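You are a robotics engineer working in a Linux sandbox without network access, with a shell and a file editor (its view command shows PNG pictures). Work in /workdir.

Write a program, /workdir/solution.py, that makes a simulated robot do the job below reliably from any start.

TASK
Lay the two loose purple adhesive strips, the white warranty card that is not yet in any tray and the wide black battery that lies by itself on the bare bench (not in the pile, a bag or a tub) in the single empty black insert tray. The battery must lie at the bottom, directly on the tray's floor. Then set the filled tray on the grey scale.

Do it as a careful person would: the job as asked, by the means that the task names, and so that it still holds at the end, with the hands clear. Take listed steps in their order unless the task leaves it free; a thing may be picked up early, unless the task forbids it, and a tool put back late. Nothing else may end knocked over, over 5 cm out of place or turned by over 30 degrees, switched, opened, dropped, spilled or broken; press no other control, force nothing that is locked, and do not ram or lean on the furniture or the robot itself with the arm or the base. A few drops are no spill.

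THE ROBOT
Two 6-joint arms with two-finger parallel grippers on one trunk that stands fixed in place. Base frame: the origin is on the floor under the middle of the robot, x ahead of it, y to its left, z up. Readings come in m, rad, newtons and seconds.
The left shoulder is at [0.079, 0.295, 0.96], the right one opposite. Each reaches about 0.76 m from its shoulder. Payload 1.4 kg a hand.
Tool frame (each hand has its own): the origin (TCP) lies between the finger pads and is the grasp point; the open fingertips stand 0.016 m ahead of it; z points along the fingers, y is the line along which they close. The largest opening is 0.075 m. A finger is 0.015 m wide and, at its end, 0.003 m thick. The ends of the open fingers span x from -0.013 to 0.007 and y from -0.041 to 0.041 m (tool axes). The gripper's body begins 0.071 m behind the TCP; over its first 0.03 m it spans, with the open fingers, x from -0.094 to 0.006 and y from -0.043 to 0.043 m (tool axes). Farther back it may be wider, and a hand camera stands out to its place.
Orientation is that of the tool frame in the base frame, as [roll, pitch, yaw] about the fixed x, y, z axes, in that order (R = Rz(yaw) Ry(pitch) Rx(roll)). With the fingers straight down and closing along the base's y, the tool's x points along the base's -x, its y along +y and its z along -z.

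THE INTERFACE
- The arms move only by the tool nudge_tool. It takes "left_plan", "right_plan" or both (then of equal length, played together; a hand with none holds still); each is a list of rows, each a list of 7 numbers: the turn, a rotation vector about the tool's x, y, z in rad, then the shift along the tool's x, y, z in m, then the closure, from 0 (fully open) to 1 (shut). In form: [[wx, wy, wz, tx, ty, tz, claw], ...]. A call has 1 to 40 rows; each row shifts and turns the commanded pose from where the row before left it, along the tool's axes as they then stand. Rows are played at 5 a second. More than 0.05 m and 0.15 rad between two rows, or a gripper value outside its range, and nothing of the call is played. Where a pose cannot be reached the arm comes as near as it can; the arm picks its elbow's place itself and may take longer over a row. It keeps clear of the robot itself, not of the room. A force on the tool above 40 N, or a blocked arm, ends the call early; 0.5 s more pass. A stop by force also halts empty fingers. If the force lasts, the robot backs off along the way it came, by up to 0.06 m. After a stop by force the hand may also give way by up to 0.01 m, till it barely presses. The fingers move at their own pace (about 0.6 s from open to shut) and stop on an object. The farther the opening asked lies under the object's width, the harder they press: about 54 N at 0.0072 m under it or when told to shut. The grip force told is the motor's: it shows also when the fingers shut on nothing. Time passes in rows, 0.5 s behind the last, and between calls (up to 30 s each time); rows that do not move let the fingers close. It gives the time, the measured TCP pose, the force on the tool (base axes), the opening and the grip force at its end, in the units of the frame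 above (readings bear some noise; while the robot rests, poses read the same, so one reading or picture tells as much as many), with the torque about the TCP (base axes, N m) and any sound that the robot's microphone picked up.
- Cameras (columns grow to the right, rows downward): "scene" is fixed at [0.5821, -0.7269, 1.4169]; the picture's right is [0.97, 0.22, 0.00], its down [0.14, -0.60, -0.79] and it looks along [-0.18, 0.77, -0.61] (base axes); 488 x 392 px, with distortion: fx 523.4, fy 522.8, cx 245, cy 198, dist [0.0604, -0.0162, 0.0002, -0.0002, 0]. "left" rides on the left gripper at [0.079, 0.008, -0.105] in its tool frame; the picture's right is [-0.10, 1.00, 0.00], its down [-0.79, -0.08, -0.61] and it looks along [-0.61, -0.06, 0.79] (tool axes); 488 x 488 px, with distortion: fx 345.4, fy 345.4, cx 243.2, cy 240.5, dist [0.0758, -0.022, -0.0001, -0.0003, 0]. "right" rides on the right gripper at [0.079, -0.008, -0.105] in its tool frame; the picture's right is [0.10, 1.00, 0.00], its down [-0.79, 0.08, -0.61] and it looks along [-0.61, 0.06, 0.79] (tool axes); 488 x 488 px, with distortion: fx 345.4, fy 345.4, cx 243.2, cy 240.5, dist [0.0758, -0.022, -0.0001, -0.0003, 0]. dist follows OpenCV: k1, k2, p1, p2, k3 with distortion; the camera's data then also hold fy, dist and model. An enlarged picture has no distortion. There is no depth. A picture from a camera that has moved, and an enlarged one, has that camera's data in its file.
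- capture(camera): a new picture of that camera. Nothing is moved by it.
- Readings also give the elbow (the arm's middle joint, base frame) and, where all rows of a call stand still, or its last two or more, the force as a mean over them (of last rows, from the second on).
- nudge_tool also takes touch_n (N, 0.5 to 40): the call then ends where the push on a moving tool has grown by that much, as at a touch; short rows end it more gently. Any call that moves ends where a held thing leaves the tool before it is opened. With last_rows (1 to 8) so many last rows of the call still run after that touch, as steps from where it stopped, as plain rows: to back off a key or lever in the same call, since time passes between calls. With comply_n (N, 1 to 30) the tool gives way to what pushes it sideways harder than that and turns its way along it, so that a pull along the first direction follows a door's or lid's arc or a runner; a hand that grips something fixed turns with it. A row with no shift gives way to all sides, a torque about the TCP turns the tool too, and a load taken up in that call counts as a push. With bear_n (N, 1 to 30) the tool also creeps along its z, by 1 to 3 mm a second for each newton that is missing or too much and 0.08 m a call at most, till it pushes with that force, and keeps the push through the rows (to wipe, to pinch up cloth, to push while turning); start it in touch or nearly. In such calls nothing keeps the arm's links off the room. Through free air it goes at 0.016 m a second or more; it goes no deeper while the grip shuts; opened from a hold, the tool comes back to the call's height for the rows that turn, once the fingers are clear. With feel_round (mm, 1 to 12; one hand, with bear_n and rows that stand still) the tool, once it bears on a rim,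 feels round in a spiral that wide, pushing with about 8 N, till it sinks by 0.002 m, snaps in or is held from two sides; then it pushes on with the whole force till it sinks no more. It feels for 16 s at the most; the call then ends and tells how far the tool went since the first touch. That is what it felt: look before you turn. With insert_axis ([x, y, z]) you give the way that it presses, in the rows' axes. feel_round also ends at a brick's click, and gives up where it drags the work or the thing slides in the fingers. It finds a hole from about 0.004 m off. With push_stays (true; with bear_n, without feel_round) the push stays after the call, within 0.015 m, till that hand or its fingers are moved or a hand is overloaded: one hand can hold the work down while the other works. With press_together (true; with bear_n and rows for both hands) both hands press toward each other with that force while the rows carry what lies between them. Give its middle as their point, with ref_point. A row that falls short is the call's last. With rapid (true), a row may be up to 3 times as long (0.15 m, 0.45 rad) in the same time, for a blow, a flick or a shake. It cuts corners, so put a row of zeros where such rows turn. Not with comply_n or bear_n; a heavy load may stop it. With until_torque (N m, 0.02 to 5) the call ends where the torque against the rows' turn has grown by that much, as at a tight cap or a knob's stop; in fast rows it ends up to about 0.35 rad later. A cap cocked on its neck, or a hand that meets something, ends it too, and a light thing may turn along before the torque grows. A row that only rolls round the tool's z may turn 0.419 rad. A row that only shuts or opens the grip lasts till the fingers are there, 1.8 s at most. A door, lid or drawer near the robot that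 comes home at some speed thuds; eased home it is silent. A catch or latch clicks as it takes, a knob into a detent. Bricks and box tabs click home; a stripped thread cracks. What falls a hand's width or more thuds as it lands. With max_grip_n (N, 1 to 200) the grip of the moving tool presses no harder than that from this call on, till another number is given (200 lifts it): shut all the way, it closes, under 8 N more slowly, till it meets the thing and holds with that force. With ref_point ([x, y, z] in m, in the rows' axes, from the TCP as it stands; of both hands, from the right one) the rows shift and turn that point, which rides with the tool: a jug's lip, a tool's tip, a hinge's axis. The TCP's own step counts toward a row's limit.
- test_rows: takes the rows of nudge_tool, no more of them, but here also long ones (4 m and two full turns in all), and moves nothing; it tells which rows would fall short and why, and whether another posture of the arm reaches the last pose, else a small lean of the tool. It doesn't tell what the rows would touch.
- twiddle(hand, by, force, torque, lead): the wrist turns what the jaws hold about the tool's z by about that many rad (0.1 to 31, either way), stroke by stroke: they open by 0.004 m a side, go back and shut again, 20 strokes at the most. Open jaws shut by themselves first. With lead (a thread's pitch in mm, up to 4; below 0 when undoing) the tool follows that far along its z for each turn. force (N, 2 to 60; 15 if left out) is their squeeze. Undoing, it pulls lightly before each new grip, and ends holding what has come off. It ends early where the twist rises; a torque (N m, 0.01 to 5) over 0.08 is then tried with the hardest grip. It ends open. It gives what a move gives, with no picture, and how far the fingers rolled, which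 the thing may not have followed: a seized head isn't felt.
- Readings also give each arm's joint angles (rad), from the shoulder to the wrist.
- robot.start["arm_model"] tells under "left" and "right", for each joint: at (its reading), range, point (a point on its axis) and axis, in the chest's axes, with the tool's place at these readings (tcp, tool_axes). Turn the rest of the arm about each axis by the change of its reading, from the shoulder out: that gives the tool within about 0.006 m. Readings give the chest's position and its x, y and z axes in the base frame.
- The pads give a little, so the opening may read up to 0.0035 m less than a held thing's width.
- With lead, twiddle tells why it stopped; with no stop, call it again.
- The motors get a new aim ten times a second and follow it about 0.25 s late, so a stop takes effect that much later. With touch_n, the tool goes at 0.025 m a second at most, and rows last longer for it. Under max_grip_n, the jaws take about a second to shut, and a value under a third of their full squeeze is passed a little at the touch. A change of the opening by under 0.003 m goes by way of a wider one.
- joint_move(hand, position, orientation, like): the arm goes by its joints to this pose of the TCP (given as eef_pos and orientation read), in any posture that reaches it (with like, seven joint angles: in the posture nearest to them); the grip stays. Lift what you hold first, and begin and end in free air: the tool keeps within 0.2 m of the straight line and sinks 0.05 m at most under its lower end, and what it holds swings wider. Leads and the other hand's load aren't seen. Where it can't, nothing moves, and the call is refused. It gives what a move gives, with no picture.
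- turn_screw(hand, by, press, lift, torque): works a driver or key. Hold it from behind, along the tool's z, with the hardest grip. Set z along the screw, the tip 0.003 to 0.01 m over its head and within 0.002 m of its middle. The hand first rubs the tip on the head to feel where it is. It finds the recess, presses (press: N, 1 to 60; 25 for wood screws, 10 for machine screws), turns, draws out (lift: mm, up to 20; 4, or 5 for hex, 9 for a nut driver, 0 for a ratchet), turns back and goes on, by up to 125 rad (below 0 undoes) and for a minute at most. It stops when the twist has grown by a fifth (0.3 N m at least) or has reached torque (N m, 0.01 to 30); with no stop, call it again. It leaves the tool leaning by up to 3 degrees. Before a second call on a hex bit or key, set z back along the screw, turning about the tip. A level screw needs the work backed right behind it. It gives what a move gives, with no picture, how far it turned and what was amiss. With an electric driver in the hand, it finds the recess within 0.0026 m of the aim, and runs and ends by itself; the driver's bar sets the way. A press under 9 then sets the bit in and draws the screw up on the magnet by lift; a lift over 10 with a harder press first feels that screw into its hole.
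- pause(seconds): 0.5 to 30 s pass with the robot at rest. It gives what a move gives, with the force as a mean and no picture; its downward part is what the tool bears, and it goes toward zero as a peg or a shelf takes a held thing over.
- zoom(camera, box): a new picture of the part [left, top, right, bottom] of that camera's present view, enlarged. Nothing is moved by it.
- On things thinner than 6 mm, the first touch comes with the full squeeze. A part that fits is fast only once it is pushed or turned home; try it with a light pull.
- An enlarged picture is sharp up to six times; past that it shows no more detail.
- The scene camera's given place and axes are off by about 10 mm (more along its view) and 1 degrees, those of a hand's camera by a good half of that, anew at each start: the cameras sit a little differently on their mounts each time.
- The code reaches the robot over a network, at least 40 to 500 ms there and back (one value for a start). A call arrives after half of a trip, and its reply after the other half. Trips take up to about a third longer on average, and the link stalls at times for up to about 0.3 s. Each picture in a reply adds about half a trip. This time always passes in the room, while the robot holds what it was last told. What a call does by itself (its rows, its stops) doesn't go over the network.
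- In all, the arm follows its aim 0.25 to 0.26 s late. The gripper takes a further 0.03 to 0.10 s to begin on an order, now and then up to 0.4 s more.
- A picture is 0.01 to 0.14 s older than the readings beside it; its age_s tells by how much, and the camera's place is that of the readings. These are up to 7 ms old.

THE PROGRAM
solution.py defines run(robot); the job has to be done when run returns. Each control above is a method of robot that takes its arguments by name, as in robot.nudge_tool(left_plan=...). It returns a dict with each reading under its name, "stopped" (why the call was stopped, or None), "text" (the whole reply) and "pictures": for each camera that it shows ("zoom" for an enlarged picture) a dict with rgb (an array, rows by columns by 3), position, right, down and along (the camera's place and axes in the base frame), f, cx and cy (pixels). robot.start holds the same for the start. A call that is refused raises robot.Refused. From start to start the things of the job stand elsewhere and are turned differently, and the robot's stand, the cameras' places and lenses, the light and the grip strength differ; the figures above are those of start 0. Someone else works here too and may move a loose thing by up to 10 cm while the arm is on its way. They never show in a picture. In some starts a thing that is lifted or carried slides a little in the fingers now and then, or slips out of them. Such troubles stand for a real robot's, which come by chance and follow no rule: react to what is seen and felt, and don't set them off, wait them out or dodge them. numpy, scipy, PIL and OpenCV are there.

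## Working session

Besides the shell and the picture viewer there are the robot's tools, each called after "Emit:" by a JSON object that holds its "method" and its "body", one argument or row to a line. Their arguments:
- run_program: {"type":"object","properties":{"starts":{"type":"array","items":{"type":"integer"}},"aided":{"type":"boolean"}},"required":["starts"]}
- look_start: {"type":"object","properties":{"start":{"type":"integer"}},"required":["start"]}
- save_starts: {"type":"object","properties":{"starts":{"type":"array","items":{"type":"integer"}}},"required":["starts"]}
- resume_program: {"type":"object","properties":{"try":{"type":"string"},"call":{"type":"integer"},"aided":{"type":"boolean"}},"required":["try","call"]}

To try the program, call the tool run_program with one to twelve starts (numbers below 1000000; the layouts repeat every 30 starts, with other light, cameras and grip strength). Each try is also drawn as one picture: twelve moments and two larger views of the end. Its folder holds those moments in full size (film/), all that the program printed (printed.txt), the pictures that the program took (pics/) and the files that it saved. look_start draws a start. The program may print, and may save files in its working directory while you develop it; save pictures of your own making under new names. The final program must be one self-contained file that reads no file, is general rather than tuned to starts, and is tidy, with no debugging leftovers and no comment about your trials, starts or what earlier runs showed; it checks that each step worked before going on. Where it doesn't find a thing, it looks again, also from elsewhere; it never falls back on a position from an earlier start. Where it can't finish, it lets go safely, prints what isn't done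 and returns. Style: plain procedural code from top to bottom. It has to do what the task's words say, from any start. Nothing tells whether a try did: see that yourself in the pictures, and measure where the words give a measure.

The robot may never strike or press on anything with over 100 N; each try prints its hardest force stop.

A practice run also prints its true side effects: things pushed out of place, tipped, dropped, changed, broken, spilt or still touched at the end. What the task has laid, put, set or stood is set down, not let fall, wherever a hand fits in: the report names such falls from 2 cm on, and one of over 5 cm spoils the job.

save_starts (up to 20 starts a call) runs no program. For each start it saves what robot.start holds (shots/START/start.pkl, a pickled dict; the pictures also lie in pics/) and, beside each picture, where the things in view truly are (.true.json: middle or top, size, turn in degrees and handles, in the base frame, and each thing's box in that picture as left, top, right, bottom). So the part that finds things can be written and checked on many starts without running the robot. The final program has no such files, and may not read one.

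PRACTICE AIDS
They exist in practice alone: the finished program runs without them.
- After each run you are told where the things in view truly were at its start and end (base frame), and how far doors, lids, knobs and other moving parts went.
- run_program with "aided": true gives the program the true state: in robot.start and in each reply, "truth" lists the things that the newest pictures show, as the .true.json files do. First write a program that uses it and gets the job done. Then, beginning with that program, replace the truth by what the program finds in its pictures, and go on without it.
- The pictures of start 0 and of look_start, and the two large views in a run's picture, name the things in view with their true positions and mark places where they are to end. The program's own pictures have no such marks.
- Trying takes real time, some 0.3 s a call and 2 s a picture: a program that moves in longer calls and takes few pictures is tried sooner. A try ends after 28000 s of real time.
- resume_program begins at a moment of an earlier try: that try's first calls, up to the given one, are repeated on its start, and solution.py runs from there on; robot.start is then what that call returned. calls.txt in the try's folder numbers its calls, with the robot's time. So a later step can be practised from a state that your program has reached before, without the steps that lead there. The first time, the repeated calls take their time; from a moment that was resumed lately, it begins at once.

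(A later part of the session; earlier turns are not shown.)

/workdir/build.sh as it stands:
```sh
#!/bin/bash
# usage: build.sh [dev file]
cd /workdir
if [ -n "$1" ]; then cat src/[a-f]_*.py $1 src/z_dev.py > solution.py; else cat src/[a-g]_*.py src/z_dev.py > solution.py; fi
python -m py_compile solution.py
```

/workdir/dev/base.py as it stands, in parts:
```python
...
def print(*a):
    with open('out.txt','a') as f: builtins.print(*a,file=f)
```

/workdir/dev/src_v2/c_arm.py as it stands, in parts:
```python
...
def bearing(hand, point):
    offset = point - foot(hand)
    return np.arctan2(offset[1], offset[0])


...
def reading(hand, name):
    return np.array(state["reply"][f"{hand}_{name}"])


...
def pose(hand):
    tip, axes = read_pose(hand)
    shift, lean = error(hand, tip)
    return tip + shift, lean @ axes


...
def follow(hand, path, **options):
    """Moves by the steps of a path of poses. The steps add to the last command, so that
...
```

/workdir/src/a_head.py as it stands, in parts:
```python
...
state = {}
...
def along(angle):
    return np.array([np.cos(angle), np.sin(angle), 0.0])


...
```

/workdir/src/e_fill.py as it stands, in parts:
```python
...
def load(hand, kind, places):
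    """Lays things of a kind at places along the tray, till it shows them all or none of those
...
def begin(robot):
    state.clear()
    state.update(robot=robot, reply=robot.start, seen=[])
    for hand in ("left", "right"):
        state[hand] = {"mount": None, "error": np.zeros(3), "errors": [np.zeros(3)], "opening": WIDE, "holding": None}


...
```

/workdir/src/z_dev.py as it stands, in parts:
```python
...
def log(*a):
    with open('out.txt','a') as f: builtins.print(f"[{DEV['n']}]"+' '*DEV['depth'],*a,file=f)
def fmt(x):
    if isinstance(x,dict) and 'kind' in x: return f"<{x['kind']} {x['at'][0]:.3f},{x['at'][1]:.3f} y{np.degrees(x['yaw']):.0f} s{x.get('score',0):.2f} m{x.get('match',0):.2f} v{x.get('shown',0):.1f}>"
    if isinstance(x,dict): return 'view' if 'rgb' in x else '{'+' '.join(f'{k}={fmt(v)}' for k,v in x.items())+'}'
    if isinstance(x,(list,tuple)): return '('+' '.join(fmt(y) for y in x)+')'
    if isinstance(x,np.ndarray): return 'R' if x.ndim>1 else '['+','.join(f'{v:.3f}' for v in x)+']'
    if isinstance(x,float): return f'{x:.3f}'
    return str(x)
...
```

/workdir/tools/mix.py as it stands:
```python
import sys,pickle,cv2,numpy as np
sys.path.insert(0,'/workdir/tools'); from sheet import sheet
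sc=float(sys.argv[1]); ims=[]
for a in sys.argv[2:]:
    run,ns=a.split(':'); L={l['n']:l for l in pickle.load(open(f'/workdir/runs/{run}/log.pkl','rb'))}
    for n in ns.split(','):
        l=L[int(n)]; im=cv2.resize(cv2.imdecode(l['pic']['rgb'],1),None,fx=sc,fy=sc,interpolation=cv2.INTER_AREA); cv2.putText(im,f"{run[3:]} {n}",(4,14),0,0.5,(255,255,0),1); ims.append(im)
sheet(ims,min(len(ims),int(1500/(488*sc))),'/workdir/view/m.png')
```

Emit:
{"method": "run_program", "body": {
  "starts": [19,20,21,22],
  "aided": true
}}

```text
start 19: the program ran to its end; ended at 269 s after 161 calls; force stops 0; side effects: none; picture: runs/031_start19/film.png
truly, at the start (base frame, m): wide battery middle [0.481, 0.014, 0.762], turned -45.0 degrees; insert top [0.359, 0.15, 0.762], turned -45.0 degrees; adhesive strip middle [0.534, 0.181, 0.76], its own corners [[0.503, 0.175, 0.76], [0.521, 0.151, 0.76], [0.565, 0.187, 0.76], [0.546, 0.21, 0.76]], 100% lying open; adhesive strip middle [0.569, 0.152, 0.76], its own corners [[0.539, 0.141, 0.76], [0.562, 0.121, 0.76], [0.599, 0.164, 0.76], [0.576, 0.183, 0.76]], 100% lying open; warranty card middle [0.488, 0.234, 0.76], its own corners [[0.44, 0.227, 0.76], [0.489, 0.185, 0.76], [0.535, 0.241, 0.76], [0.486, 0.282, 0.76]], 100% lying open; insert tray middle [0.361, 0.149, 0.767], turned -45.0 degrees; check scale middle [0.631, -0.195, 0.769], turned 100.0 degrees; phone battery middle [0.566, 0.441, 0.821], turned -173.0 degrees; phone battery middle [0.568, 0.441, 0.816], turned -170.0 degrees; phone battery middle [0.567, 0.437, 0.807], turned -165.0 degrees; phone battery middle [0.569, 0.44, 0.812], turned -169.0 degrees; phone battery middle [0.571, 0.438, 0.803], turned -164.0 degrees; phone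 battery middle [0.57, 0.434, 0.794], turned -156.0 degrees; phone battery middle [0.571, 0.438, 0.798], turned -163.0 degrees; phone battery middle [0.571, 0.432, 0.789], turned -157.0 degrees; phone battery middle [0.571, 0.43, 0.785], turned -157.0 degrees
truly, at the end (base frame, m): wide battery middle [0.365, 0.156, 0.764], turned -45.0 degrees; insert top [0.359, 0.15, 0.762], turned -45.0 degrees; adhesive strip middle [0.534, 0.181, 0.76], its own corners [[0.503, 0.175, 0.76], [0.521, 0.151, 0.76], [0.565, 0.187, 0.76], [0.546, 0.21, 0.76]], 100% lying open; adhesive strip middle [0.469, 0.201, 0.76], its own corners [[0.442, 0.184, 0.76], [0.468, 0.169, 0.76], [0.495, 0.219, 0.76], [0.469, 0.233, 0.76]], 100% lying open; warranty card middle [0.353, 0.143, 0.766], its own corners [[0.305, 0.146, 0.766], [0.351, 0.191, 0.766], [0.401, 0.139, 0.766], [0.355, 0.095, 0.766]], 100% lying open; insert tray middle [0.361, 0.149, 0.767], turned -45.0 degrees; check scale middle [0.631, -0.195, 0.769], turned 100.0 degrees; phone battery middle [0.645, 0.098, 0.765], turned 45.0 degrees; returns tub middle [0.661, 0.082, 0.785], turned -45.0 degrees; phone battery middle [0.566, 0.441, 0.821], turned -173.0 degrees; phone battery middle [0.567, 0.437, 0.807], turned -165.0 degrees; phone battery middle [0.569, 0.44, 0.812], turned -169.0 degrees; phone battery middle [0.57, 0.434, 0.794], turned -156.0 degrees; phone battery middle [0.571, 0.432, 0.789], turned -157.0 degrees; phone battery middle [0.571, 0.43, 0.785], turned -157.0 degrees; phone battery middle [0.571, 0.428, 0.776], turned -151.0 degrees
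truly, parts that move: check scale tare button slides from 0 (shut) to 2 (open) mm: -0 at the start, -0 to -0 on the way, -0 at the end

start 20: the program ran to its end; ended at 300 s after 177 calls; force stops 0; side effects: none; picture: runs/031_start20/film.png
truly, at the start (base frame, m): wide battery middle [0.481, -0.057, 0.762], turned -45.0 degrees; insert top [0.359, 0.079, 0.762], turned -45.0 degrees; adhesive strip middle [0.534, 0.11, 0.76], its own corners [[0.503, 0.104, 0.76], [0.522, 0.08, 0.76], [0.565, 0.116, 0.76], [0.546, 0.139, 0.76]], 100% lying open; adhesive strip middle [0.569, 0.081, 0.76], its own corners [[0.54, 0.07, 0.76], [0.562, 0.05, 0.76], [0.599, 0.093, 0.76], [0.576, 0.112, 0.76]], 100% lying open; warranty card middle [0.488, 0.163, 0.76], its own corners [[0.44, 0.156, 0.76], [0.489, 0.114, 0.76], [0.536, 0.17, 0.76], [0.487, 0.211, 0.76]], 100% lying open; insert tray middle [0.361, 0.078, 0.767], turned -45.0 degrees; check scale middle [0.61, -0.258, 0.769], turned -162.0 degrees; check scale tare button middle [0.542, -0.214, 0.779], slid to -0.0 (shut 0.0, open 0.002); phone battery middle [0.566, 0.37, 0.821], turned -173.0 degrees; phone battery middle [0.568, 0.37, 0.816], turned -170.0 degrees; phone battery middle [0.567, 0.366, 0.807], turned -165.0 degrees; phone battery middle [0.645, 0.027, 0.765], turned 45.0 degrees; phone battery middle [0.569, 0.369, 0.812], turned -169.0 degrees; returns tub middle [0.661, 0.011, 0.785], turned -45.0 degrees; phone battery middle [0.571, 0.367, 0.803], turned -164.0 degrees; phone battery middle [0.571, 0.363, 0.794], turned -156.0 degrees
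truly, at the end (base frame, m): wide battery middle [0.314, 0.044, 0.764], turned -51.0 degrees; insert top [0.33, 0.049, 0.762], turned -51.0 degrees; adhesive strip middle [0.534, 0.11, 0.76], its own corners [[0.503, 0.104, 0.76], [0.522, 0.08, 0.76], [0.565, 0.116, 0.76], [0.546, 0.139, 0.76]], 100% lying open; adhesive strip middle [0.328, 0.057, 0.77], its own corners [[0.323, 0.026, 0.777], [0.306, 0.047, 0.787], [0.332, 0.087, 0.764], [0.356, 0.069, 0.763]], 100% lying open; warranty card middle [0.296, 0.032, 0.773], its own corners [[0.292, 0.08, 0.771], [0.248, 0.034, 0.78], [0.3, -0.015, 0.779], [0.342, 0.029, 0.772]], 100% lying open; insert tray middle [0.331, 0.048, 0.767], turned -51.0 degrees; check scale middle [0.61, -0.258, 0.769], turned -162.0 degrees; check scale tare button middle [0.542, -0.214, 0.779], slid to -0.0 (shut 0.0, open 0.002); phone battery middle [0.645, 0.027, 0.765], turned 45.0 degrees; returns tub middle [0.661, 0.011, 0.785], turned -45.0 degrees; phone battery middle [0.677, -0.006, 0.765], turned 46.0 degrees; phone battery middle [0.566, 0.37, 0.821], turned -173.0 degrees; phone battery middle [0.567, 0.366, 0.807], turned -165.0 degrees; phone battery middle [0.568, 0.37, 0.816], turned -170.0 degrees; phone battery middle [0.569, 0.369, 0.812], turned -169.0 degrees; phone battery middle [0.571, 0.363, 0.794], turned -156.0 degrees
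truly, parts that move: check scale tare button slides from 0 (shut) to 2 (open) mm: -0 at the start, -0 to -0 on the way, -0 at the end

start 21: the program ran to its end; ended at 233 s after 185 calls; force stops 0; side effects: none; picture: runs/031_start21/film.png
truly, at the start (base frame, m): wide battery middle [0.516, -0.092, 0.762], turned -45.0 degrees; insert top [0.395, 0.044, 0.762], turned -45.0 degrees; adhesive strip middle [0.569, 0.074, 0.76], its own corners [[0.538, 0.068, 0.76], [0.557, 0.045, 0.76], [0.6, 0.08, 0.76], [0.582, 0.104, 0.76]], 100% lying open; adhesive strip middle [0.605, 0.046, 0.76], its own corners [[0.575, 0.035, 0.76], [0.598, 0.015, 0.76], [0.634, 0.058, 0.76], [0.612, 0.077, 0.76]], 100% lying open; warranty card middle [0.523, 0.127, 0.76], its own corners [[0.476, 0.12, 0.76], [0.525, 0.079, 0.76], [0.571, 0.135, 0.76], [0.522, 0.176, 0.76]], 100% lying open; insert tray middle [0.396, 0.043, 0.767], turned -45.0 degrees; check scale middle [0.656, -0.274, 0.769], turned 116.0 degrees; phone battery middle [0.601, 0.335, 0.821], turned -173.0 degrees; phone battery middle [0.603, 0.335, 0.816], turned -170.0 degrees; phone battery middle [0.603, 0.33, 0.807], turned -165.0 degrees; phone battery middle [0.604, 0.334, 0.812], turned -169.0 degrees; phone battery middle [0.606, 0.332, 0.803], turned -164.0 degrees; phone battery middle [0.606, 0.328, 0.794], turned -156.0 degrees; phone battery middle [0.606, 0.332, 0.798], turned -163.0 degrees; phone battery middle [0.606, 0.326, 0.789], turned -157.0 degrees; phone battery middle [0.607, 0.324, 0.785], turned -157.0 degrees
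truly, at the end (base frame, m): wide battery middle [0.49, -0.035, 0.771], turned -46.0 degrees; insert top [0.396, 0.044, 0.762], turned -45.0 degrees; adhesive strip middle [0.569, 0.074, 0.76], its own corners [[0.538, 0.068, 0.76], [0.557, 0.045, 0.76], [0.6, 0.08, 0.76], [0.582, 0.104, 0.76]], 100% lying open; adhesive strip middle [0.605, 0.046, 0.76], its own corners [[0.575, 0.035, 0.76], [0.598, 0.015, 0.76], [0.634, 0.058, 0.76], [0.612, 0.077, 0.76]], 100% lying open; warranty card middle [0.523, 0.127, 0.76], its own corners [[0.476, 0.12, 0.76], [0.525, 0.079, 0.76], [0.571, 0.135, 0.76], [0.522, 0.176, 0.76]], 100% lying open; insert tray middle [0.397, 0.042, 0.767], turned -45.0 degrees; check scale middle [0.656, -0.274, 0.769], turned 116.0 degrees; phone battery middle [0.68, -0.008, 0.765], turned 45.0 degrees; returns tub middle [0.697, -0.024, 0.785], turned -45.0 degrees; phone battery middle [0.713, -0.041, 0.765], turned 46.0 degrees; check scale tare button middle [0.69, -0.2, 0.779], slid to -0.0 (shut 0.0, open 0.002); phone battery middle [0.603, 0.33, 0.807], turned -165.0 degrees; phone battery middle [0.607, 0.324, 0.785], turned -157.0 degrees; phone battery middle [0.601, 0.335, 0.821], turned -173.0 degrees; phone battery middle [0.606, 0.326, 0.789], turned -157.0 degrees; phone battery middle [0.606, 0.322, 0.776], turned -151.0 degrees
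truly, parts that move: check scale tare button slides from 0 (shut) to 2 (open) mm: -0 at the start, -0 to -0 on the way, -0 at the end
EXC

start 22: the program ran to its end; ended at 321 s after 198 calls; force stops 0; side effects: none; picture: runs/031_start22/film.png
truly, at the start (base frame, m): wide battery middle [0.516, -0.092, 0.762], turned -45.0 degrees; insert top [0.395, 0.044, 0.762], turned -45.0 degrees; adhesive strip middle [0.569, 0.074, 0.76], its own corners [[0.538, 0.068, 0.76], [0.557, 0.045, 0.76], [0.6, 0.08, 0.76], [0.582, 0.104, 0.76]], 100% lying open; adhesive strip middle [0.605, 0.046, 0.76], its own corners [[0.575, 0.035, 0.76], [0.598, 0.015, 0.76], [0.634, 0.057, 0.76], [0.612, 0.077, 0.76]], 100% lying open; warranty card middle [0.523, 0.127, 0.76], its own corners [[0.476, 0.12, 0.76], [0.525, 0.079, 0.76], [0.571, 0.134, 0.76], [0.522, 0.175, 0.76]], 100% lying open; insert tray middle [0.396, 0.042, 0.767], turned -45.0 degrees; check scale middle [0.637, -0.316, 0.769], turned -121.0 degrees; check scale tare button middle [0.557, -0.328, 0.779], slid to -0.0 (shut 0.0, open 0.002); phone battery middle [0.603, 0.33, 0.807], turned -165.0 degrees; phone battery middle [0.606, 0.332, 0.803], turned -164.0 degrees; phone battery middle [0.606, 0.327, 0.794], turned -156.0 degrees; phone battery middle [0.607, 0.326, 0.789], turned -157.0 degrees; phone battery middle [0.607, 0.332, 0.798], turned -163.0 degrees; phone battery middle [0.607, 0.324, 0.785], turned -157.0 degrees; phone battery middle [0.606, 0.324, 0.78], turned -154.0 degrees; phone battery middle [0.606, 0.322, 0.776], turned -151.0 degrees
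truly, at the end (base frame, m): wide battery middle [0.39, 0.038, 0.764], turned -48.0 degrees; insert top [0.392, 0.043, 0.762], turned -45.0 degrees; adhesive strip middle [0.569, 0.074, 0.76], its own corners [[0.538, 0.068, 0.76], [0.557, 0.045, 0.76], [0.6, 0.08, 0.76], [0.582, 0.104, 0.76]], 100% lying open; adhesive strip middle [0.41, 0.014, 0.771], its own corners [[0.383, 0.03, 0.779], [0.382, 0.0, 0.777], [0.436, -0.001, 0.764], [0.437, 0.029, 0.766]], 100% lying open; warranty card middle [0.382, 0.048, 0.774], its own corners [[0.413, 0.084, 0.772], [0.351, 0.082, 0.765], [0.363, 0.011, 0.766], [0.409, 0.012, 0.766]], 96% lying open; insert tray middle [0.394, 0.041, 0.767], turned -45.0 degrees; check scale middle [0.637, -0.316, 0.769], turned -121.0 degrees; check scale tare button middle [0.557, -0.328, 0.779], slid to -0.0 (shut 0.0, open 0.002); phone battery middle [0.68, -0.008, 0.765], turned 45.0 degrees; phone battery middle [0.603, 0.33, 0.807], turned -165.0 degrees; phone battery middle [0.606, 0.327, 0.794], turned -156.0 degrees; phone battery middle [0.606, 0.332, 0.803], turned -164.0 degrees; returns tub middle [0.697, -0.025, 0.785], turned -45.0 degrees; phone battery middle [0.607, 0.326, 0.789], turned -157.0 degrees; phone battery middle [0.607, 0.324, 0.785], turned -157.0 degrees; phone battery middle [0.607, 0.332, 0.798], turned -163.0 degrees
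truly, parts that move: check scale tare button slides from 0 (shut) to 2 (open) mm: -0 at the start, -0 to -0 on the way, -0 at the end
```

```bash
cd /workdir && for s in 19 20 21 22; do echo "== $s"; grep "RES\|Error\|Unfin\|< pick\|STOP\|MISS" runs/031_start$s/out.txt | sed -e 's/ RES//; s/  */ /g; s/\[ /[/g; s/ \]/]/g; s/tip=\[[^]]*\]//; s/ w=0.*\] *$//' | cut -c1-150 ; done
```

```text
== 19
[0] plan {'battery': (0.043, 0.0), 'card': (0.0, 0.02), 'strip': (0.04, 0.075)}
[26] < pick = True 
[33] battery [-46. 3.5] yaw0 8 tray [0.361,0.149] 135
[47] dragged  Fz=-0.7
[51] battery [2.1 -0.7] yaw0 0 tray [0.361,0.149] 135
[67] < pick = True 
[74] card [-19.1 -118.1] yaw-70 [0, 0, 0, 0] tray [0.361,0.149] 135
[97] < pick = True 
[135] < pick = True 
[140] strip [-99.7 -145.] yaw84 [0, 0, 0, 0] tray [0.361,0.149] 135
[140] strip [-36.1 -77.1] yaw-71 [14, 12, 0, 1] tray [0.361,0.149] 135
[155] dragged  Fz=3.6
[161] strip [-99.7 -145.] yaw84 [0, 0, 0, 0] tray [0.361,0.149] 135
[161] strip [-39.6 -113.1] yaw-73 [0, 0, 0, 0] tray [0.361,0.149] 135
== 20
[0] plan {'battery': (0.06, 0.004), 'card': (0.0, 0.03), 'strip': (0.02, 0.03)}
[32] < pick = True 
[37] battery [-57.3 -4.9] yaw1 9 tray [0.361,0.078] 135
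[52] dragged  Fz=-2.6
[56] battery [7.1 5.7] yaw0 0 tray [0.361,0.078] 135
[78] < pick = True 
[84] card [6.4 -33.2] yaw-4 [17, 7, 6, 16] tray [0.361,0.078] 135
[98] dragged  Fz=5.2
[104] card [4.9 0.7] yaw-5 [6, 6, 6, 6] tray [0.360,0.077] 135
[124] < pick = True 
[131] strip [-99.7 -146.4] yaw85 [0, 0, 0, 0] tray [0.360,0.077] 135
[131] strip [-1.4 -39.6] yaw-60 [10, 7, 16, 18] tray [0.360,0.077] 135
[146] dragged  Fz=4.1
[159] strip [-78.9 -196.] yaw-89 [0, 0, 0, 0] tray [0.332,0.048] 129
[159] strip [6.5 -28.5] yaw-48 [14, 22, 13, 16] tray [0.332,0.048] 129
[169] dragged  Fz=3.2
[177] strip [-79.6 -196.8] yaw-89 [0, 0, 0, 0] tray [0.331,0.048] 129
[177] strip [8.9 -3.3] yaw-72 [17, 27, 4, 3] tray [0.331,0.048] 129
== 21
[0] plan {'battery': (0.11, 0.006), 'card': (0.0, 0.06), 'strip': (0.03, 0.06)}
[27] < go (left [0.517,-0.109,0.774] R 0.002) = False MISS  Fz=0.0 w=0.0749
[35] < pick = True 
[43] battery [-112.4 -9.2] yaw1 11 tray [0.396,0.043] 135
[52] < go (left [0.513,-0.064,0.768] R 0.002 0.006) = False MISS  Fz=7.9 w=0.0000
[58] < go (left [0.559,-0.107,0.773] R 0.003 0.005) = False MISS  Fz=7.0 w=0.0000
[58] dragged  Fz=7.0
[72] battery [-113.8 -10.6] yaw0 11 tray [0.396,0.042] 135
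[81] < go (left [0.514,-0.063,0.768] R 0.002 0.006) = False MISS  Fz=9.2 w=0.0000
[87] < go (left [0.559,-0.105,0.774] R 0.003 0.005) = False MISS  Fz=8.5 w=0.0000
[87] dragged  Fz=8.5
[94] < go (left [0.528,-0.075,0.810] R 0.008 0.010) = False MISS  Fz=-2.6 w=0.0000
[101] battery [-118.1 -10.6] yaw-2 10 tray [0.397,0.043] 135
[110] < go (left [0.514,-0.068,0.768] R 0.002 0.006) = False MISS  Fz=7.6 w=0.0000
[116] < go (left [0.556,-0.109,0.774] R 0.003 0.005) = False MISS  Fz=9.0 w=0.0000
[116] dragged  Fz=9.0
[123] < go (left [0.530,-0.084,0.810] R 0.008 0.010) = False MISS  Fz=-2.8 w=0.0000
[129] < go (left [0.364,0.057,0.910] R 0.025 0.035) = False MISS  Fz=-0.5 w=0.0000
[135] < go (left [0.351,0.109,0.910] R 0.025 0.035) = False MISS  Fz=1.6 w=0.0000
[142] < go (left [0.338,0.123,0.910] R 0.025 0.035) = False MISS  Fz=-4.1 w=0.0000
[148] < go (left [0.314,0.122,0.910] R 0.025 0.035) = False MISS  Fz=-5.3 w=0.0000
[154] < go (left [0.459,0.114,0.910] R 0.025 0.035) = False MISS  Fz=-5.9 w=0.0000
[160] < go (left [0.371,-0.011,0.910] R 0.025 0.035) = False MISS  Fz=-0.7 w=0.0000
[166] < go (left [0.458,0.070,0.910] R 0.025 0.035) = False MISS  Fz=-5.1 w=0.0000
[172] < go (left [0.518,0.260,0.910] R 0.025 0.035) = False MISS  Fz=4.7 w=0.0000
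[178] < go (left [0.468,0.264,0.910] R 0.025 0.035) = False MISS  Fz=2.9 w=0.0000
[184] < go (left [0.215,0.032,0.910] R 0.025 0.035) = False MISS  Fz=-5.7 w=0.0000
 raise Unfinished("the tray is not to be seen")
<run_path>.Unfinished: the tray is not to be seen
== 22
[0] plan {'battery': (0.08, 0.008), 'card': (0.01, 0.042), 'strip': (0.02, 0.045)}
[28] < pick = True 
[36] battery [-82. -2.8] yaw-1 13 tray [0.396,0.042] 135
[51] < go (left [0.367,0.061,0.773] R 0.003 0.005) = False MISS  Fz=-0.6 w=0.0000
[51] dragged  Fz=-0.6
[60] battery [-2.1 -3.5] yaw0 0 tray [0.396,0.042] 135
[80] < pick = True 
[85] card [-4.9 -57.3] yaw-4 [0, 20, 22, 1] tray [0.396,0.042] 135
[100] dragged  Fz=3.7
[110] card [-2.8 -114.6] yaw-5 [0, 0, 0, 0] tray [0.396,0.042] 135
[126] STOPPED stopped in row 5 (left hand): the held thing left the tool; the commanded pose is now the measured one
[130] < pick = True 
[171] < pick = True 
[176] strip [-99.7 -145.] yaw84 [0, 0, 0, 0] tray [0.396,0.042] 135
[176] strip [-21.2 -43.8] yaw-87 [13, 13, 13, 13] tray [0.396,0.042] 135
[188] dragged  Fz=5.6
[198] strip [-100.4 -147.1] yaw84 [0, 0, 0, 0] tray [0.394,0.041] 135
[198] strip [-30.4 7.8] yaw44 [19, 17, 4, 6] tray [0.394,0.041] 135
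```

```bash
cd /workdir && python - <<'E'
import pickle,numpy as np
for r,a,b in(('031_start20',125,180),('031_start22',170,200),('031_start21',20,140)):
    L=pickle.load(open(f'/workdir/runs/{r}/log.pkl','rb')); print(r,[l['n'] for l in L if a<l['n']<b])
for l in L:
    if l['n']<140: print(l['n'],np.round(l['state']['left_joint angles'],2),np.round(l['state']['left_eef_pos'],3),np.round(l['state']['left_orientation'],2))
E
```

```text
031_start20 [131, 134, 143, 147, 152, 154, 155, 157, 159, 163, 167, 170, 175, 177]
031_start22 [171, 176, 180, 185, 189, 194, 196, 198]
031_start21 [22, 28, 41, 43, 47, 53, 59, 68, 70, 72, 76, 82, 88, 99, 101, 105, 111, 117, 130, 136, 137]
4 [0.53 0.47 0.   1.44 1.22 1.57 0.36] [0.355 0.108 0.93 ] [-3.13  0.01  2.97]
6 [0.58 0.49 0.   1.44 1.23 1.57 0.  ] [0.35  0.108 0.924] [ 3.14 -0.01  2.56]
7 [0.58 0.49 0.   1.44 1.23 1.57 0.  ] [0.35  0.108 0.924] [ 3.14 -0.01  2.56]
9 [0.54 0.49 0.   1.44 1.22 1.57 0.34] [0.354 0.107 0.922] [ 3.14 -0.01  2.94]
11 [0.58 0.49 0.   1.43 1.23 1.57 0.01] [0.353 0.109 0.926] [ 3.14 -0.    2.58]
13 [0.57 0.33 0.   1.65 1.16 1.57 0.33] [0.317 0.12  0.928] [3.14 0.   2.91]
15 [0.6  0.33 0.   1.65 1.16 1.57 0.01] [0.317 0.122 0.927] [-3.14  0.01  2.55]
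17 [0.59 0.48 0.   1.44 1.22 1.57 0.  ] [0.35  0.106 0.928] [-3.14  0.01  2.56]
19 [ 0.7   0.64  0.    1.18  1.03  1.57 -0.  ] [0.409 0.003 0.927] [3.14 0.3  2.44]
22 [ 0.72  1.02  0.    1.06  0.37  1.54 -0.04] [ 0.513 -0.102  0.816] [3.14 0.68 2.38]
28 [ 0.71  1.04  0.    1.11  0.31  1.51 -0.02] [ 0.51  -0.101  0.794] [-3.09  0.68  2.4 ]
41 [ 0.68  0.62  0.    1.15  1.31  1.56 -0.02] [0.37  0.051 0.941] [-3.14  0.06  2.45]
43 [0.59 0.48 0.   1.44 1.21 1.57 0.  ] [0.352 0.106 0.926] [3.14 0.01 2.56]
47 [ 0.68  1.14  0.    0.77  0.78  1.54 -0.09] [ 0.508 -0.062  0.809] [3.13 0.45 2.36]
53 [ 0.68  1.16  0.    0.82  0.69  1.54 -0.09] [ 0.512 -0.063  0.788] [3.12 0.47 2.37]
59 [ 0.68  1.46  0.    0.22  1.    1.54 -0.08] [ 0.527 -0.077  0.786] [3.13 0.46 2.37]
68 [0.67 0.65 0.   1.15 1.3  1.57 0.  ] [0.37  0.052 0.931] [-3.14  0.04  2.47]
70 [0.67 0.64 0.   1.19 1.29 1.57 0.  ] [0.366 0.055 0.927] [-3.14  0.03  2.47]
72 [0.58 0.45 0.   1.47 1.18 1.57 0.  ] [0.353 0.107 0.928] [3.14 0.04 2.56]
76 [ 0.67  1.12  0.    0.82  0.73  1.53 -0.09] [ 0.511 -0.059  0.809] [3.14 0.47 2.37]
82 [ 0.67  1.13  0.    0.88  0.64  1.53 -0.09] [ 0.513 -0.061  0.789] [3.13 0.49 2.37]
88 [ 0.67  1.43  0.    0.28  0.95  1.53 -0.09] [ 0.532 -0.078  0.788] [3.13 0.48 2.37]
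99 [0.67 0.63 0.   1.22 1.25 1.57 0.  ] [0.368 0.054 0.921] [-3.14  0.04  2.47]
101 [0.67 0.63 0.   1.22 1.27 1.57 0.  ] [0.362 0.058 0.921] [-3.14  0.01  2.47]
105 [ 0.68  1.09  0.    0.87  0.68  1.53 -0.09] [ 0.511 -0.065  0.812] [3.13 0.5  2.37]
111 [ 0.68  1.12  0.    0.91  0.6   1.53 -0.08] [ 0.512 -0.067  0.789] [3.13 0.51 2.37]
117 [ 0.68  1.48  0.    0.21  0.98  1.54 -0.08] [ 0.527 -0.082  0.78 ] [3.13 0.47 2.37]
130 [ 0.68  1.42  0.    0.04  1.32  1.55 -0.07] [ 0.495 -0.055  0.848] [3.14 0.36 2.39]
136 [ 0.68  1.39  0.    0.04  1.4   1.56 -0.06] [ 0.485 -0.044  0.86 ] [3.14 0.32 2.4 ]
137 [ 0.68  1.39  0.    0.04  1.4   1.56 -0.06] [ 0.485 -0.044  0.86 ] [3.14 0.32 2.4 ]
```

```bash
cd /workdir && python tools/mix.py 0.75 031_start20:131,143,147,159 031_start22:176,185,189,198; cat > dev/x11.py <<'E'


def run(robot):
    begin(robot); h='left'; state[h]['opening']=0
    r=robot.nudge_tool(left_plan=[[0,0,0,0.01,0,-0.01,1]]*3); print(r['text'][:900])
    r=robot.test_rows(left_plan=[[0,0,0,0.0,0,0.0,1]]); print(r['text'][:600])
    r=robot.joint_move(hand=h,position=[0.36,0.08,0.93],orientation=[3.14,0.05,2.5],like=[0.58,0.48,0,1.44,1.21,1.57,0]); print(r['text'][:900])
    r=robot.nudge_tool(left_plan=[[0,0,0,0.0,0,-0.01,1]]*3); print(r['text'][:300])
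E
./build.sh dev/x11.py
```

```text
(no output)
```

View /workdir/view/m.png

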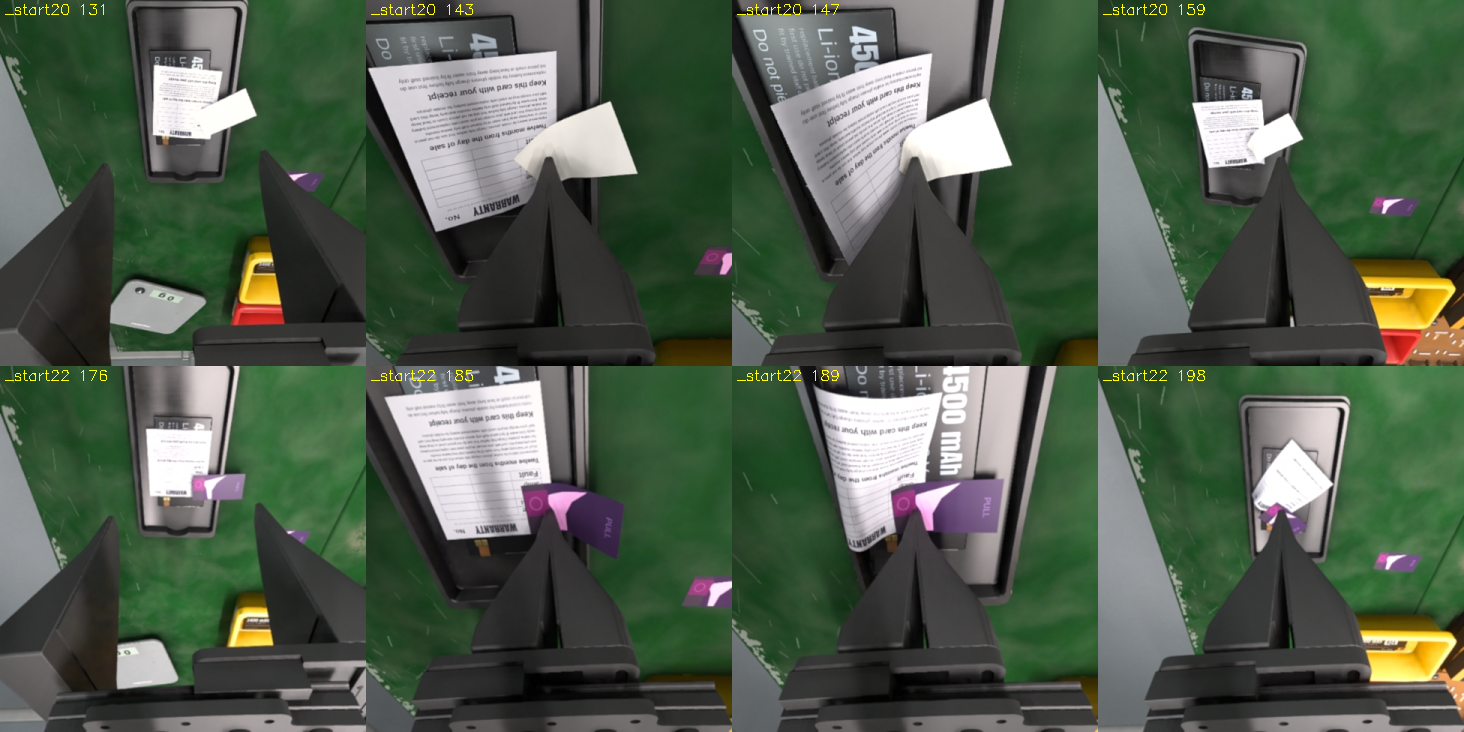

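Emit:
{"method": "resume_program", "body": {
  "try": "031_start21",
  "call": 123
}}

```text
start 21: the program ran to its end; ended at 186 s after 5 calls; force stops 0; side effects: none; picture: runs/032_start21/film.png
truly, at the start (base frame, m): wide battery middle [0.516, -0.092, 0.762], turned -45.0 degrees; insert top [0.395, 0.044, 0.762], turned -45.0 degrees; adhesive strip middle [0.569, 0.074, 0.76], its own corners [[0.538, 0.068, 0.76], [0.557, 0.045, 0.76], [0.6, 0.08, 0.76], [0.582, 0.104, 0.76]], 100% lying open; adhesive strip middle [0.605, 0.046, 0.76], its own corners [[0.575, 0.035, 0.76], [0.598, 0.015, 0.76], [0.634, 0.058, 0.76], [0.612, 0.077, 0.76]], 100% lying open; warranty card middle [0.523, 0.127, 0.76], its own corners [[0.476, 0.12, 0.76], [0.525, 0.079, 0.76], [0.571, 0.135, 0.76], [0.522, 0.176, 0.76]], 100% lying open; insert tray middle [0.396, 0.043, 0.767], turned -45.0 degrees; check scale middle [0.656, -0.274, 0.769], turned 116.0 degrees; phone battery middle [0.601, 0.335, 0.821], turned -173.0 degrees; phone battery middle [0.603, 0.335, 0.816], turned -170.0 degrees; phone battery middle [0.603, 0.33, 0.807], turned -165.0 degrees; phone battery middle [0.604, 0.334, 0.812], turned -169.0 degrees; phone battery middle [0.606, 0.332, 0.803], turned -164.0 degrees; phone battery middle [0.606, 0.328, 0.794], turned -156.0 degrees; phone battery middle [0.606, 0.332, 0.798], turned -163.0 degrees; phone battery middle [0.606, 0.326, 0.789], turned -157.0 degrees; phone battery middle [0.607, 0.324, 0.785], turned -157.0 degrees
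truly, at the end (base frame, m): wide battery middle [0.49, -0.035, 0.771], turned -46.0 degrees; insert top [0.396, 0.044, 0.762], turned -45.0 degrees; adhesive strip middle [0.569, 0.074, 0.76], its own corners [[0.538, 0.068, 0.76], [0.557, 0.045, 0.76], [0.6, 0.08, 0.76], [0.582, 0.104, 0.76]], 100% lying open; adhesive strip middle [0.605, 0.046, 0.76], its own corners [[0.575, 0.035, 0.76], [0.598, 0.015, 0.76], [0.634, 0.058, 0.76], [0.612, 0.077, 0.76]], 100% lying open; warranty card middle [0.523, 0.127, 0.76], its own corners [[0.476, 0.12, 0.76], [0.525, 0.079, 0.76], [0.571, 0.135, 0.76], [0.522, 0.176, 0.76]], 100% lying open; insert tray middle [0.397, 0.042, 0.767], turned -45.0 degrees; check scale middle [0.656, -0.274, 0.769], turned 116.0 degrees; phone battery middle [0.68, -0.008, 0.765], turned 45.0 degrees; returns tub middle [0.697, -0.024, 0.785], turned -45.0 degrees; phone battery middle [0.713, -0.041, 0.765], turned 46.0 degrees; check scale tare button middle [0.69, -0.2, 0.779], slid to -0.0 (shut 0.0, open 0.002); rejects tub middle [0.796, -0.123, 0.785], turned -45.0 degrees; phone battery middle [0.603, 0.33, 0.807], turned -165.0 degrees; phone battery middle [0.607, 0.324, 0.785], turned -157.0 degrees; phone battery middle [0.606, 0.322, 0.776], turned -151.0 degrees; phone battery middle [0.606, 0.326, 0.789], turned -157.0 degrees
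truly, parts that move: check scale tare button slides from 0 (shut) to 2 (open) mm: -0 at the start, -0 to -0 on the way, -0 at the end
time_s: 182.6
left_eef_pos: [0.5113, -0.0666, 0.8308]
left_orientation: [3.138, 0.426, 2.368]
left_contact_force: [6.0, -5.0, 3.0]
left_moment: [-0.04, -0.01, 0.0]
left_opening: 0.0
left_grasp_force: 40.8
left_joint angles: [0.679, 1.457, 0.0, 0.038, 1.22, 1.534, -0.086]
left_elbow: [0.2807, 0.1246, 0.9919]
right_eef_pos: [0.2819, -0.4009, 0.9759]
right_orientation: [-3.142, 0.094, -3.138]
right_contact_force: [-0.4, 0.0, -0.3]
right_moment: [0.01, -0.01, -0.02]
right_opening: 0.0748
right_grasp_force: 0.0
right_joint angles: [-0.384, -0.033, 0.0, 1.864, 1.225, 1.536, -0.384]
right_elbow: [0.0697, -0.3047, 1.2247]
left joints allow a turn about the tool's z of: [1.92, -2.094]
chest position: [-0.0002, -0.0001, 0.9601]
chest axes: [[1.0, 0.0, 0.0], [0.0, 1.0, 0.0], [0.0, 0.0, 1.0]]
every row is in reach
time_s: 183.8
left_eef_pos: [0.466, -0.0111, 0.8738]
left_orientation: [-3.136, 0.194, 2.447]
left_contact_force: [2.3, -2.3, 0.6]
left_moment: [0.04, 0.04, -0.05]
left_opening: 0.0
left_grasp_force: 40.6
left_joint angles: [0.653, 1.36, 0.0, 0.031, 1.557, 1.557, -0.04]
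left_elbow: [0.2825, 0.1303, 1.0143]
right_eef_pos: [0.2818, -0.401, 0.9759]
right_orientation: [-3.142, 0.094, -3.14]
right_contact_force: [-0.2, 0.3, 0.8]
right_moment: [0.02, -0.01, 0.0]
right_opening: 0.0748
right_grasp_force: 0.0
right_joint angles: [-0.384, -0.033, 0.0, 1.864, 1.225, 1.536, -0.384]
right_elbow: [0.0697, -0.3047, 1.2247]
chest position: [-0.0002, -0.0001, 0.9601]
chest axes: [[1.0, 0.0, 0.0], [0.0, 1.0, 0.0], [0.0, 0.0, 1.0]]
time_s: 185.4
left_eef_pos: [0.4635, -0.0105, 0.8688]
left_orientation: [-3.135, 0.178, 2.445]
left_contact_force: [-5.2, 4.1, -3.7]
left_moment: [0.03, 0.08, -0.01]
left_opening: 0.0
left_grasp_force: 40.7
left_joint angles: [0.654, 1.368, 0.0, 0.035, 1.562, 1.555, -0.04]
left_elbow: [0.2805, 0.130
```

```bash
cd /workdir && cat > dev/x11.py <<'E'


def run(robot):
    begin(robot); h='left'; state[h]['opening']=0
    def J(tag): log(tag,fmt(reading(h,'joint angles')),fmt(reading(h,'eef_pos')),state['reply']['stopped'],[l for l in state['reply']['text'].split('\n') if ':' not in l[:25]])
    J('start')
    try:
        state['reply']=robot.joint_move(hand=h,position=[0.28,0.4,0.96],orientation=[3.14,0.1,3.14],like=[0.4,0,0,1.86,1.2,1.57,0.4]); J('jm')
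    except Exception as e: log('REF',str(e)[:300])
    if reading(h,'joint angles')[3]>0.5: return
    tip,axes=pose(h); a=along(bearing(h,tip))
    follow(h,[(tip+s*0.25*a,axes) for s in np.linspace(0,1,12)]); J('out')
    tip,axes=pose(h)
    follow(h,[(tip-s*0.15*a,axes) for s in np.linspace(0,1,5)]); J('in')
    tip,axes=pose(h)
    follow(h,[(tip-s*0.15*a,axes) for s in np.linspace(0,1,5)]); J('in')
E
./build.sh dev/x11.py; python - <<'E'
import pickle,glob
s=pickle.load(open(sorted(glob.glob('/workdir/shots/*/start.pkl'))[0],'rb'))
m=s['arm_model']['left']
for j in (m['joints'] if isinstance(m,dict) and 'joints' in m else m): print(j)
E
```

```text
at
range
point
axis
slides
tcp
tool_axes
```

Emit:
{"method": "resume_program", "body": {
  "try": "031_start21",
  "call": 123
}}

```text
start 21: the program ran to its end; ended at 183 s after 2 calls; force stops 0; side effects: none; picture: runs/033_start21/film.png
truly, at the start (base frame, m): wide battery middle [0.516, -0.092, 0.762], turned -45.0 degrees; insert top [0.395, 0.044, 0.762], turned -45.0 degrees; adhesive strip middle [0.569, 0.074, 0.76], its own corners [[0.538, 0.068, 0.76], [0.557, 0.045, 0.76], [0.6, 0.08, 0.76], [0.582, 0.104, 0.76]], 100% lying open; adhesive strip middle [0.605, 0.046, 0.76], its own corners [[0.575, 0.035, 0.76], [0.598, 0.015, 0.76], [0.634, 0.058, 0.76], [0.612, 0.077, 0.76]], 100% lying open; warranty card middle [0.523, 0.127, 0.76], its own corners [[0.476, 0.12, 0.76], [0.525, 0.079, 0.76], [0.571, 0.135, 0.76], [0.522, 0.176, 0.76]], 100% lying open; insert tray middle [0.396, 0.043, 0.767], turned -45.0 degrees; check scale middle [0.656, -0.274, 0.769], turned 116.0 degrees; phone battery middle [0.601, 0.335, 0.821], turned -173.0 degrees; phone battery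 middle [0.603, 0.335, 0.816], turned -170.0 degrees; phone battery middle [0.603, 0.33, 0.807], turned -165.0 degrees; phone battery middle [0.604, 0.334, 0.812], turned -169.0 degrees; phone battery middle [0.606, 0.332, 0.803], turned -164.0 degrees; phone battery middle [0.606, 0.328, 0.794], turned -156.0 degrees; phone battery middle [0.606, 0.332, 0.798], turned -163.0 degrees; phone battery middle [0.606, 0.326, 0.789], turned -157.0 degrees; phone battery middle [0.607, 0.324, 0.785], turned -157.0 degrees
truly, at the end (base frame, m): wide battery middle [0.49, -0.035, 0.771], turned -46.0 degrees; insert top [0.396, 0.044, 0.762], turned -45.0 degrees; adhesive strip middle [0.569, 0.074, 0.76], its own corners [[0.538, 0.068, 0.76], [0.557, 0.045, 0.76], [0.6, 0.08, 0.76], [0.582, 0.104, 0.76]], 100% lying open; adhesive strip middle [0.605, 0.046, 0.76], its own corners [[0.575, 0.035, 0.76], [0.598, 0.015, 0.76], [0.634, 0.058, 0.76], [0.612, 0.077, 0.76]], 100% lying open; warranty card middle [0.523, 0.127, 0.76], its own corners [[0.476, 0.12, 0.76], [0.525, 0.079, 0.76], [0.571, 0.135, 0.76], [0.522, 0.176, 0.76]], 100% lying open; insert tray middle [0.397, 0.042, 0.767], turned -45.0 degrees; check scale middle [0.656, -0.274, 0.769], turned 116.0 degrees; front filled anti-static bag middle [0.272, 0.599, 0.764]; adhesive strip middle [0.44, 0.646, 0.803], its own corners [[0.411, 0.635, 0.803], [0.433, 0.615, 0.803], [0.47, 0.658, 0.803], [0.447, 0.677, 0.803]], 100% lying open; insert tray middle [0.483, 0.616, 0.807], turned -49.0 degrees; insert tray middle [0.483, 0.614, 0.794], turned -50.0 degrees; insert tray middle [0.482, 0.612, 0.78], turned -49.0 degrees; warranty card middle [0.485, 0.625, 0.803], its own corners [[0.485, 0.673, 0.803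], [0.437, 0.63, 0.803], [0.486, 0.577, 0.803], [0.533, 0.62, 0.803]], 100% lying open; insert tray middle [0.482, 0.61, 0.767], turned -50.0 degrees; filled anti-static bag middle [0.246, 0.71, 0.764]; short battery middle [0.603, 0.386, 0.821], turned -81.0 degrees
truly, parts that move: check scale tare button slides from 0 (shut) to 2 (open) mm: -0 at the start, -0 to -0 on the way, -0 at the end
```

```bash
cd /workdir && cat runs/033_start21/out.txt | cut -c1-400; python - <<'E'
import pickle,glob,numpy as np
s=pickle.load(open(sorted(glob.glob('/workdir/shots/*/start.pkl'))[0],'rb'))
m=s['arm_model']['left']; print(np.round(m['range'],2).tolist())
E
```

```text
[0] start [0.681,1.450,0.000,0.162,1.080,1.536,-0.086] [0.521,-0.076,0.806] None ['left hand out of reach, approached as far as the arm can: row 3 (row 3: the arm is stretched; short by 0.006 m and 0.017 rad)', "left joints allow a turn about the tool's z of: [1.92, -2.094]"]
[1] jm [-0.379,-0.049,0.000,1.950,1.147,1.538,-0.377] [0.279,0.399,0.957] None []
[1] END cpu 0 
[[-2.58, 3.02], [-1.54, 2.06], [0.0, 0.0], [0.03, 3.05], [-1.54, 1.54], [0.03, 3.11], [-2.06, 2.06]]
```

```bash
cd /workdir && cat tools/relook.py | head -40; python - <<'E'
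import pickle
for r in ('031_start19','031_start20','031_start21','031_start22','027_start10'):
    L=pickle.load(open(f'/workdir/runs/{r}/log.pkl','rb')); print(r,[l['n'] for l in L if l['n']<200])
E
grep "> pick" runs/031_start*/out.txt | cut -c1-70
```

```text
import pickle,sys
exec(open('/workdir/solution.py').read().split('# ================= development')[0])
sys.path.insert(0,'/workdir/tools'); from sheet import sheet
np.set_printoptions(precision=3,suppress=True,linewidth=200)
class Fake:
    def capture(self,camera): return {'pictures':{camera:self.pic}}
def restore(run,n):
    L=pickle.load(open(f'/workdir/runs/{run}/log.pkl','rb')); l=[x for x in L if x['n']==n][0]
    rb=Fake(); rb.pic=dict(l['pic'],rgb=cv2.imdecode(l['pic']['rgb'],1)); h=l['cam']
    state.update(robot=rb,reply=l['state'],seen=list(l['seen'])); state[h]=dict(l['hand']); return h,l
if __name__=='__main__':
    ims=[]
    for n in sys.argv[2:]:
        h,l=restore(*((n.split(":")[0],int(n.split(":")[1])) if ":" in n else (sys.argv[1],int(n)))); v=hand_view(h); tip,_=pose(h)
        im=(v['rgb']*(0.6+0.7*v['free'][...,None])).clip(0,255).astype(np.uint8)
        for kind in SHAPE:
            for c in candidates(v,kind,tip,0.08+tip[2]-BENCH+SHAPE[kind][0]/2,LEAST[kind]-0.2):
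                if kind=='scale': c=face_button(v,c)
                ch,(f,)=fit(v,tip,[c]); print(n,kind,c['at'][:2],round(np.degrees(c['yaw'])),round(c['score'],2),'fit',np.degrees(ch[:2]),round(ch[2]*1000,1),round(f['match'],2),round(f['shown'],2),f.get('button',''))
                if c['score']>LEAST[kind]:
                    for p in project(leaned(v,tip,ch),placed(f,silhouette(f,v['eye'])[0])): cv2.circle(im,tuple(int(x) for x in p.clip(-99,999)),1,(255,0,0),-1)
        ims.append(im)
    sheet(ims,min(3,len(ims)),'/workdir/view/m.png')
031_start19 [4, 6, 8, 10, 13, 17, 33, 37, 42, 48, 51, 53, 56, 59, 62, 67, 74, 76, 79, 81, 92, 97, 100, 102, 112, 114, 117, 123, 130, 135, 140, 144, 150, 156, 161]
031_start20 [4, 6, 7, 9, 11, 13, 15, 17, 19, 23, 25, 37, 41, 47, 53, 56, 58, 61, 64, 73, 78, 84, 88, 94, 99, 104, 106, 110, 114, 119, 124, 131, 134, 143, 147, 152, 154, 155, 157, 159, 163, 167, 170, 175, 177]
031_start21 [4, 6, 7, 9, 11, 13, 15, 17, 19, 22, 28, 41, 43, 47, 53, 59, 68, 70, 72, 76, 82, 88, 99, 101, 105, 111, 117, 130, 136, 137, 143, 149, 155, 161, 167, 173, 179, 185]
031_start22 [4, 6, 8, 10, 14, 19, 34, 36, 40, 46, 52, 56, 58, 60, 62, 65, 70, 75, 80, 85, 89, 95, 101, 108, 110, 112, 115, 117, 125, 130, 132, 135, 148, 150, 154, 159, 166, 171, 176, 180, 185, 189, 194, 196, 198]
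027_start10 [4, 6, 7, 9, 11, 13, 15, 17, 19, 22, 28, 39, 41, 54, 56, 59, 61, 74, 77, 80, 89, 91, 94, 100, 110, 112, 114, 123, 125, 128, 134, 148, 151, 153, 165, 167, 169, 171, 173, 174, 176, 178, 180, 182, 184, 186, 188, 190, 192, 194, 198]
runs/031_start19/out.txt:[10] > pick (left <battery 0.487,0.009 y134 s
runs/031_start19/out.txt:[53] > pick (left <card 0.493,0.232 y49 s1.08
runs/031_start19/out.txt:[76]  > pick (left <card 0.460,0.215 y64 s1.0
runs/031_start19/out.txt:[114] > pick (left <strip 0.576,0.149 y48 s1.
runs/031_start20/out.txt:[19] > pick (left <battery 0.484,-0.055 y137 
runs/031_start20/out.txt:[58] > pick (left <card 0.491,0.163 y53 s1.07
runs/031_start20/out.txt:[106] > pick (left <strip 0.576,0.084 y52 s1.
runs/031_start21/out.txt:[19] > pick (left <battery 0.521,-0.108 y136 
runs/031_start22/out.txt:[10] > pick (left <battery 0.521,-0.109 y134 
runs/031_start22/out.txt:[62] > pick (left <card 0.528,0.124 y50 s1.07
runs/031_start22/out.txt:[112]  > pick (left <card 0.481,0.117 y130 s1
runs/031_start22/out.txt:[150] > pick (left <strip 0.611,0.040 y50 s1.
```

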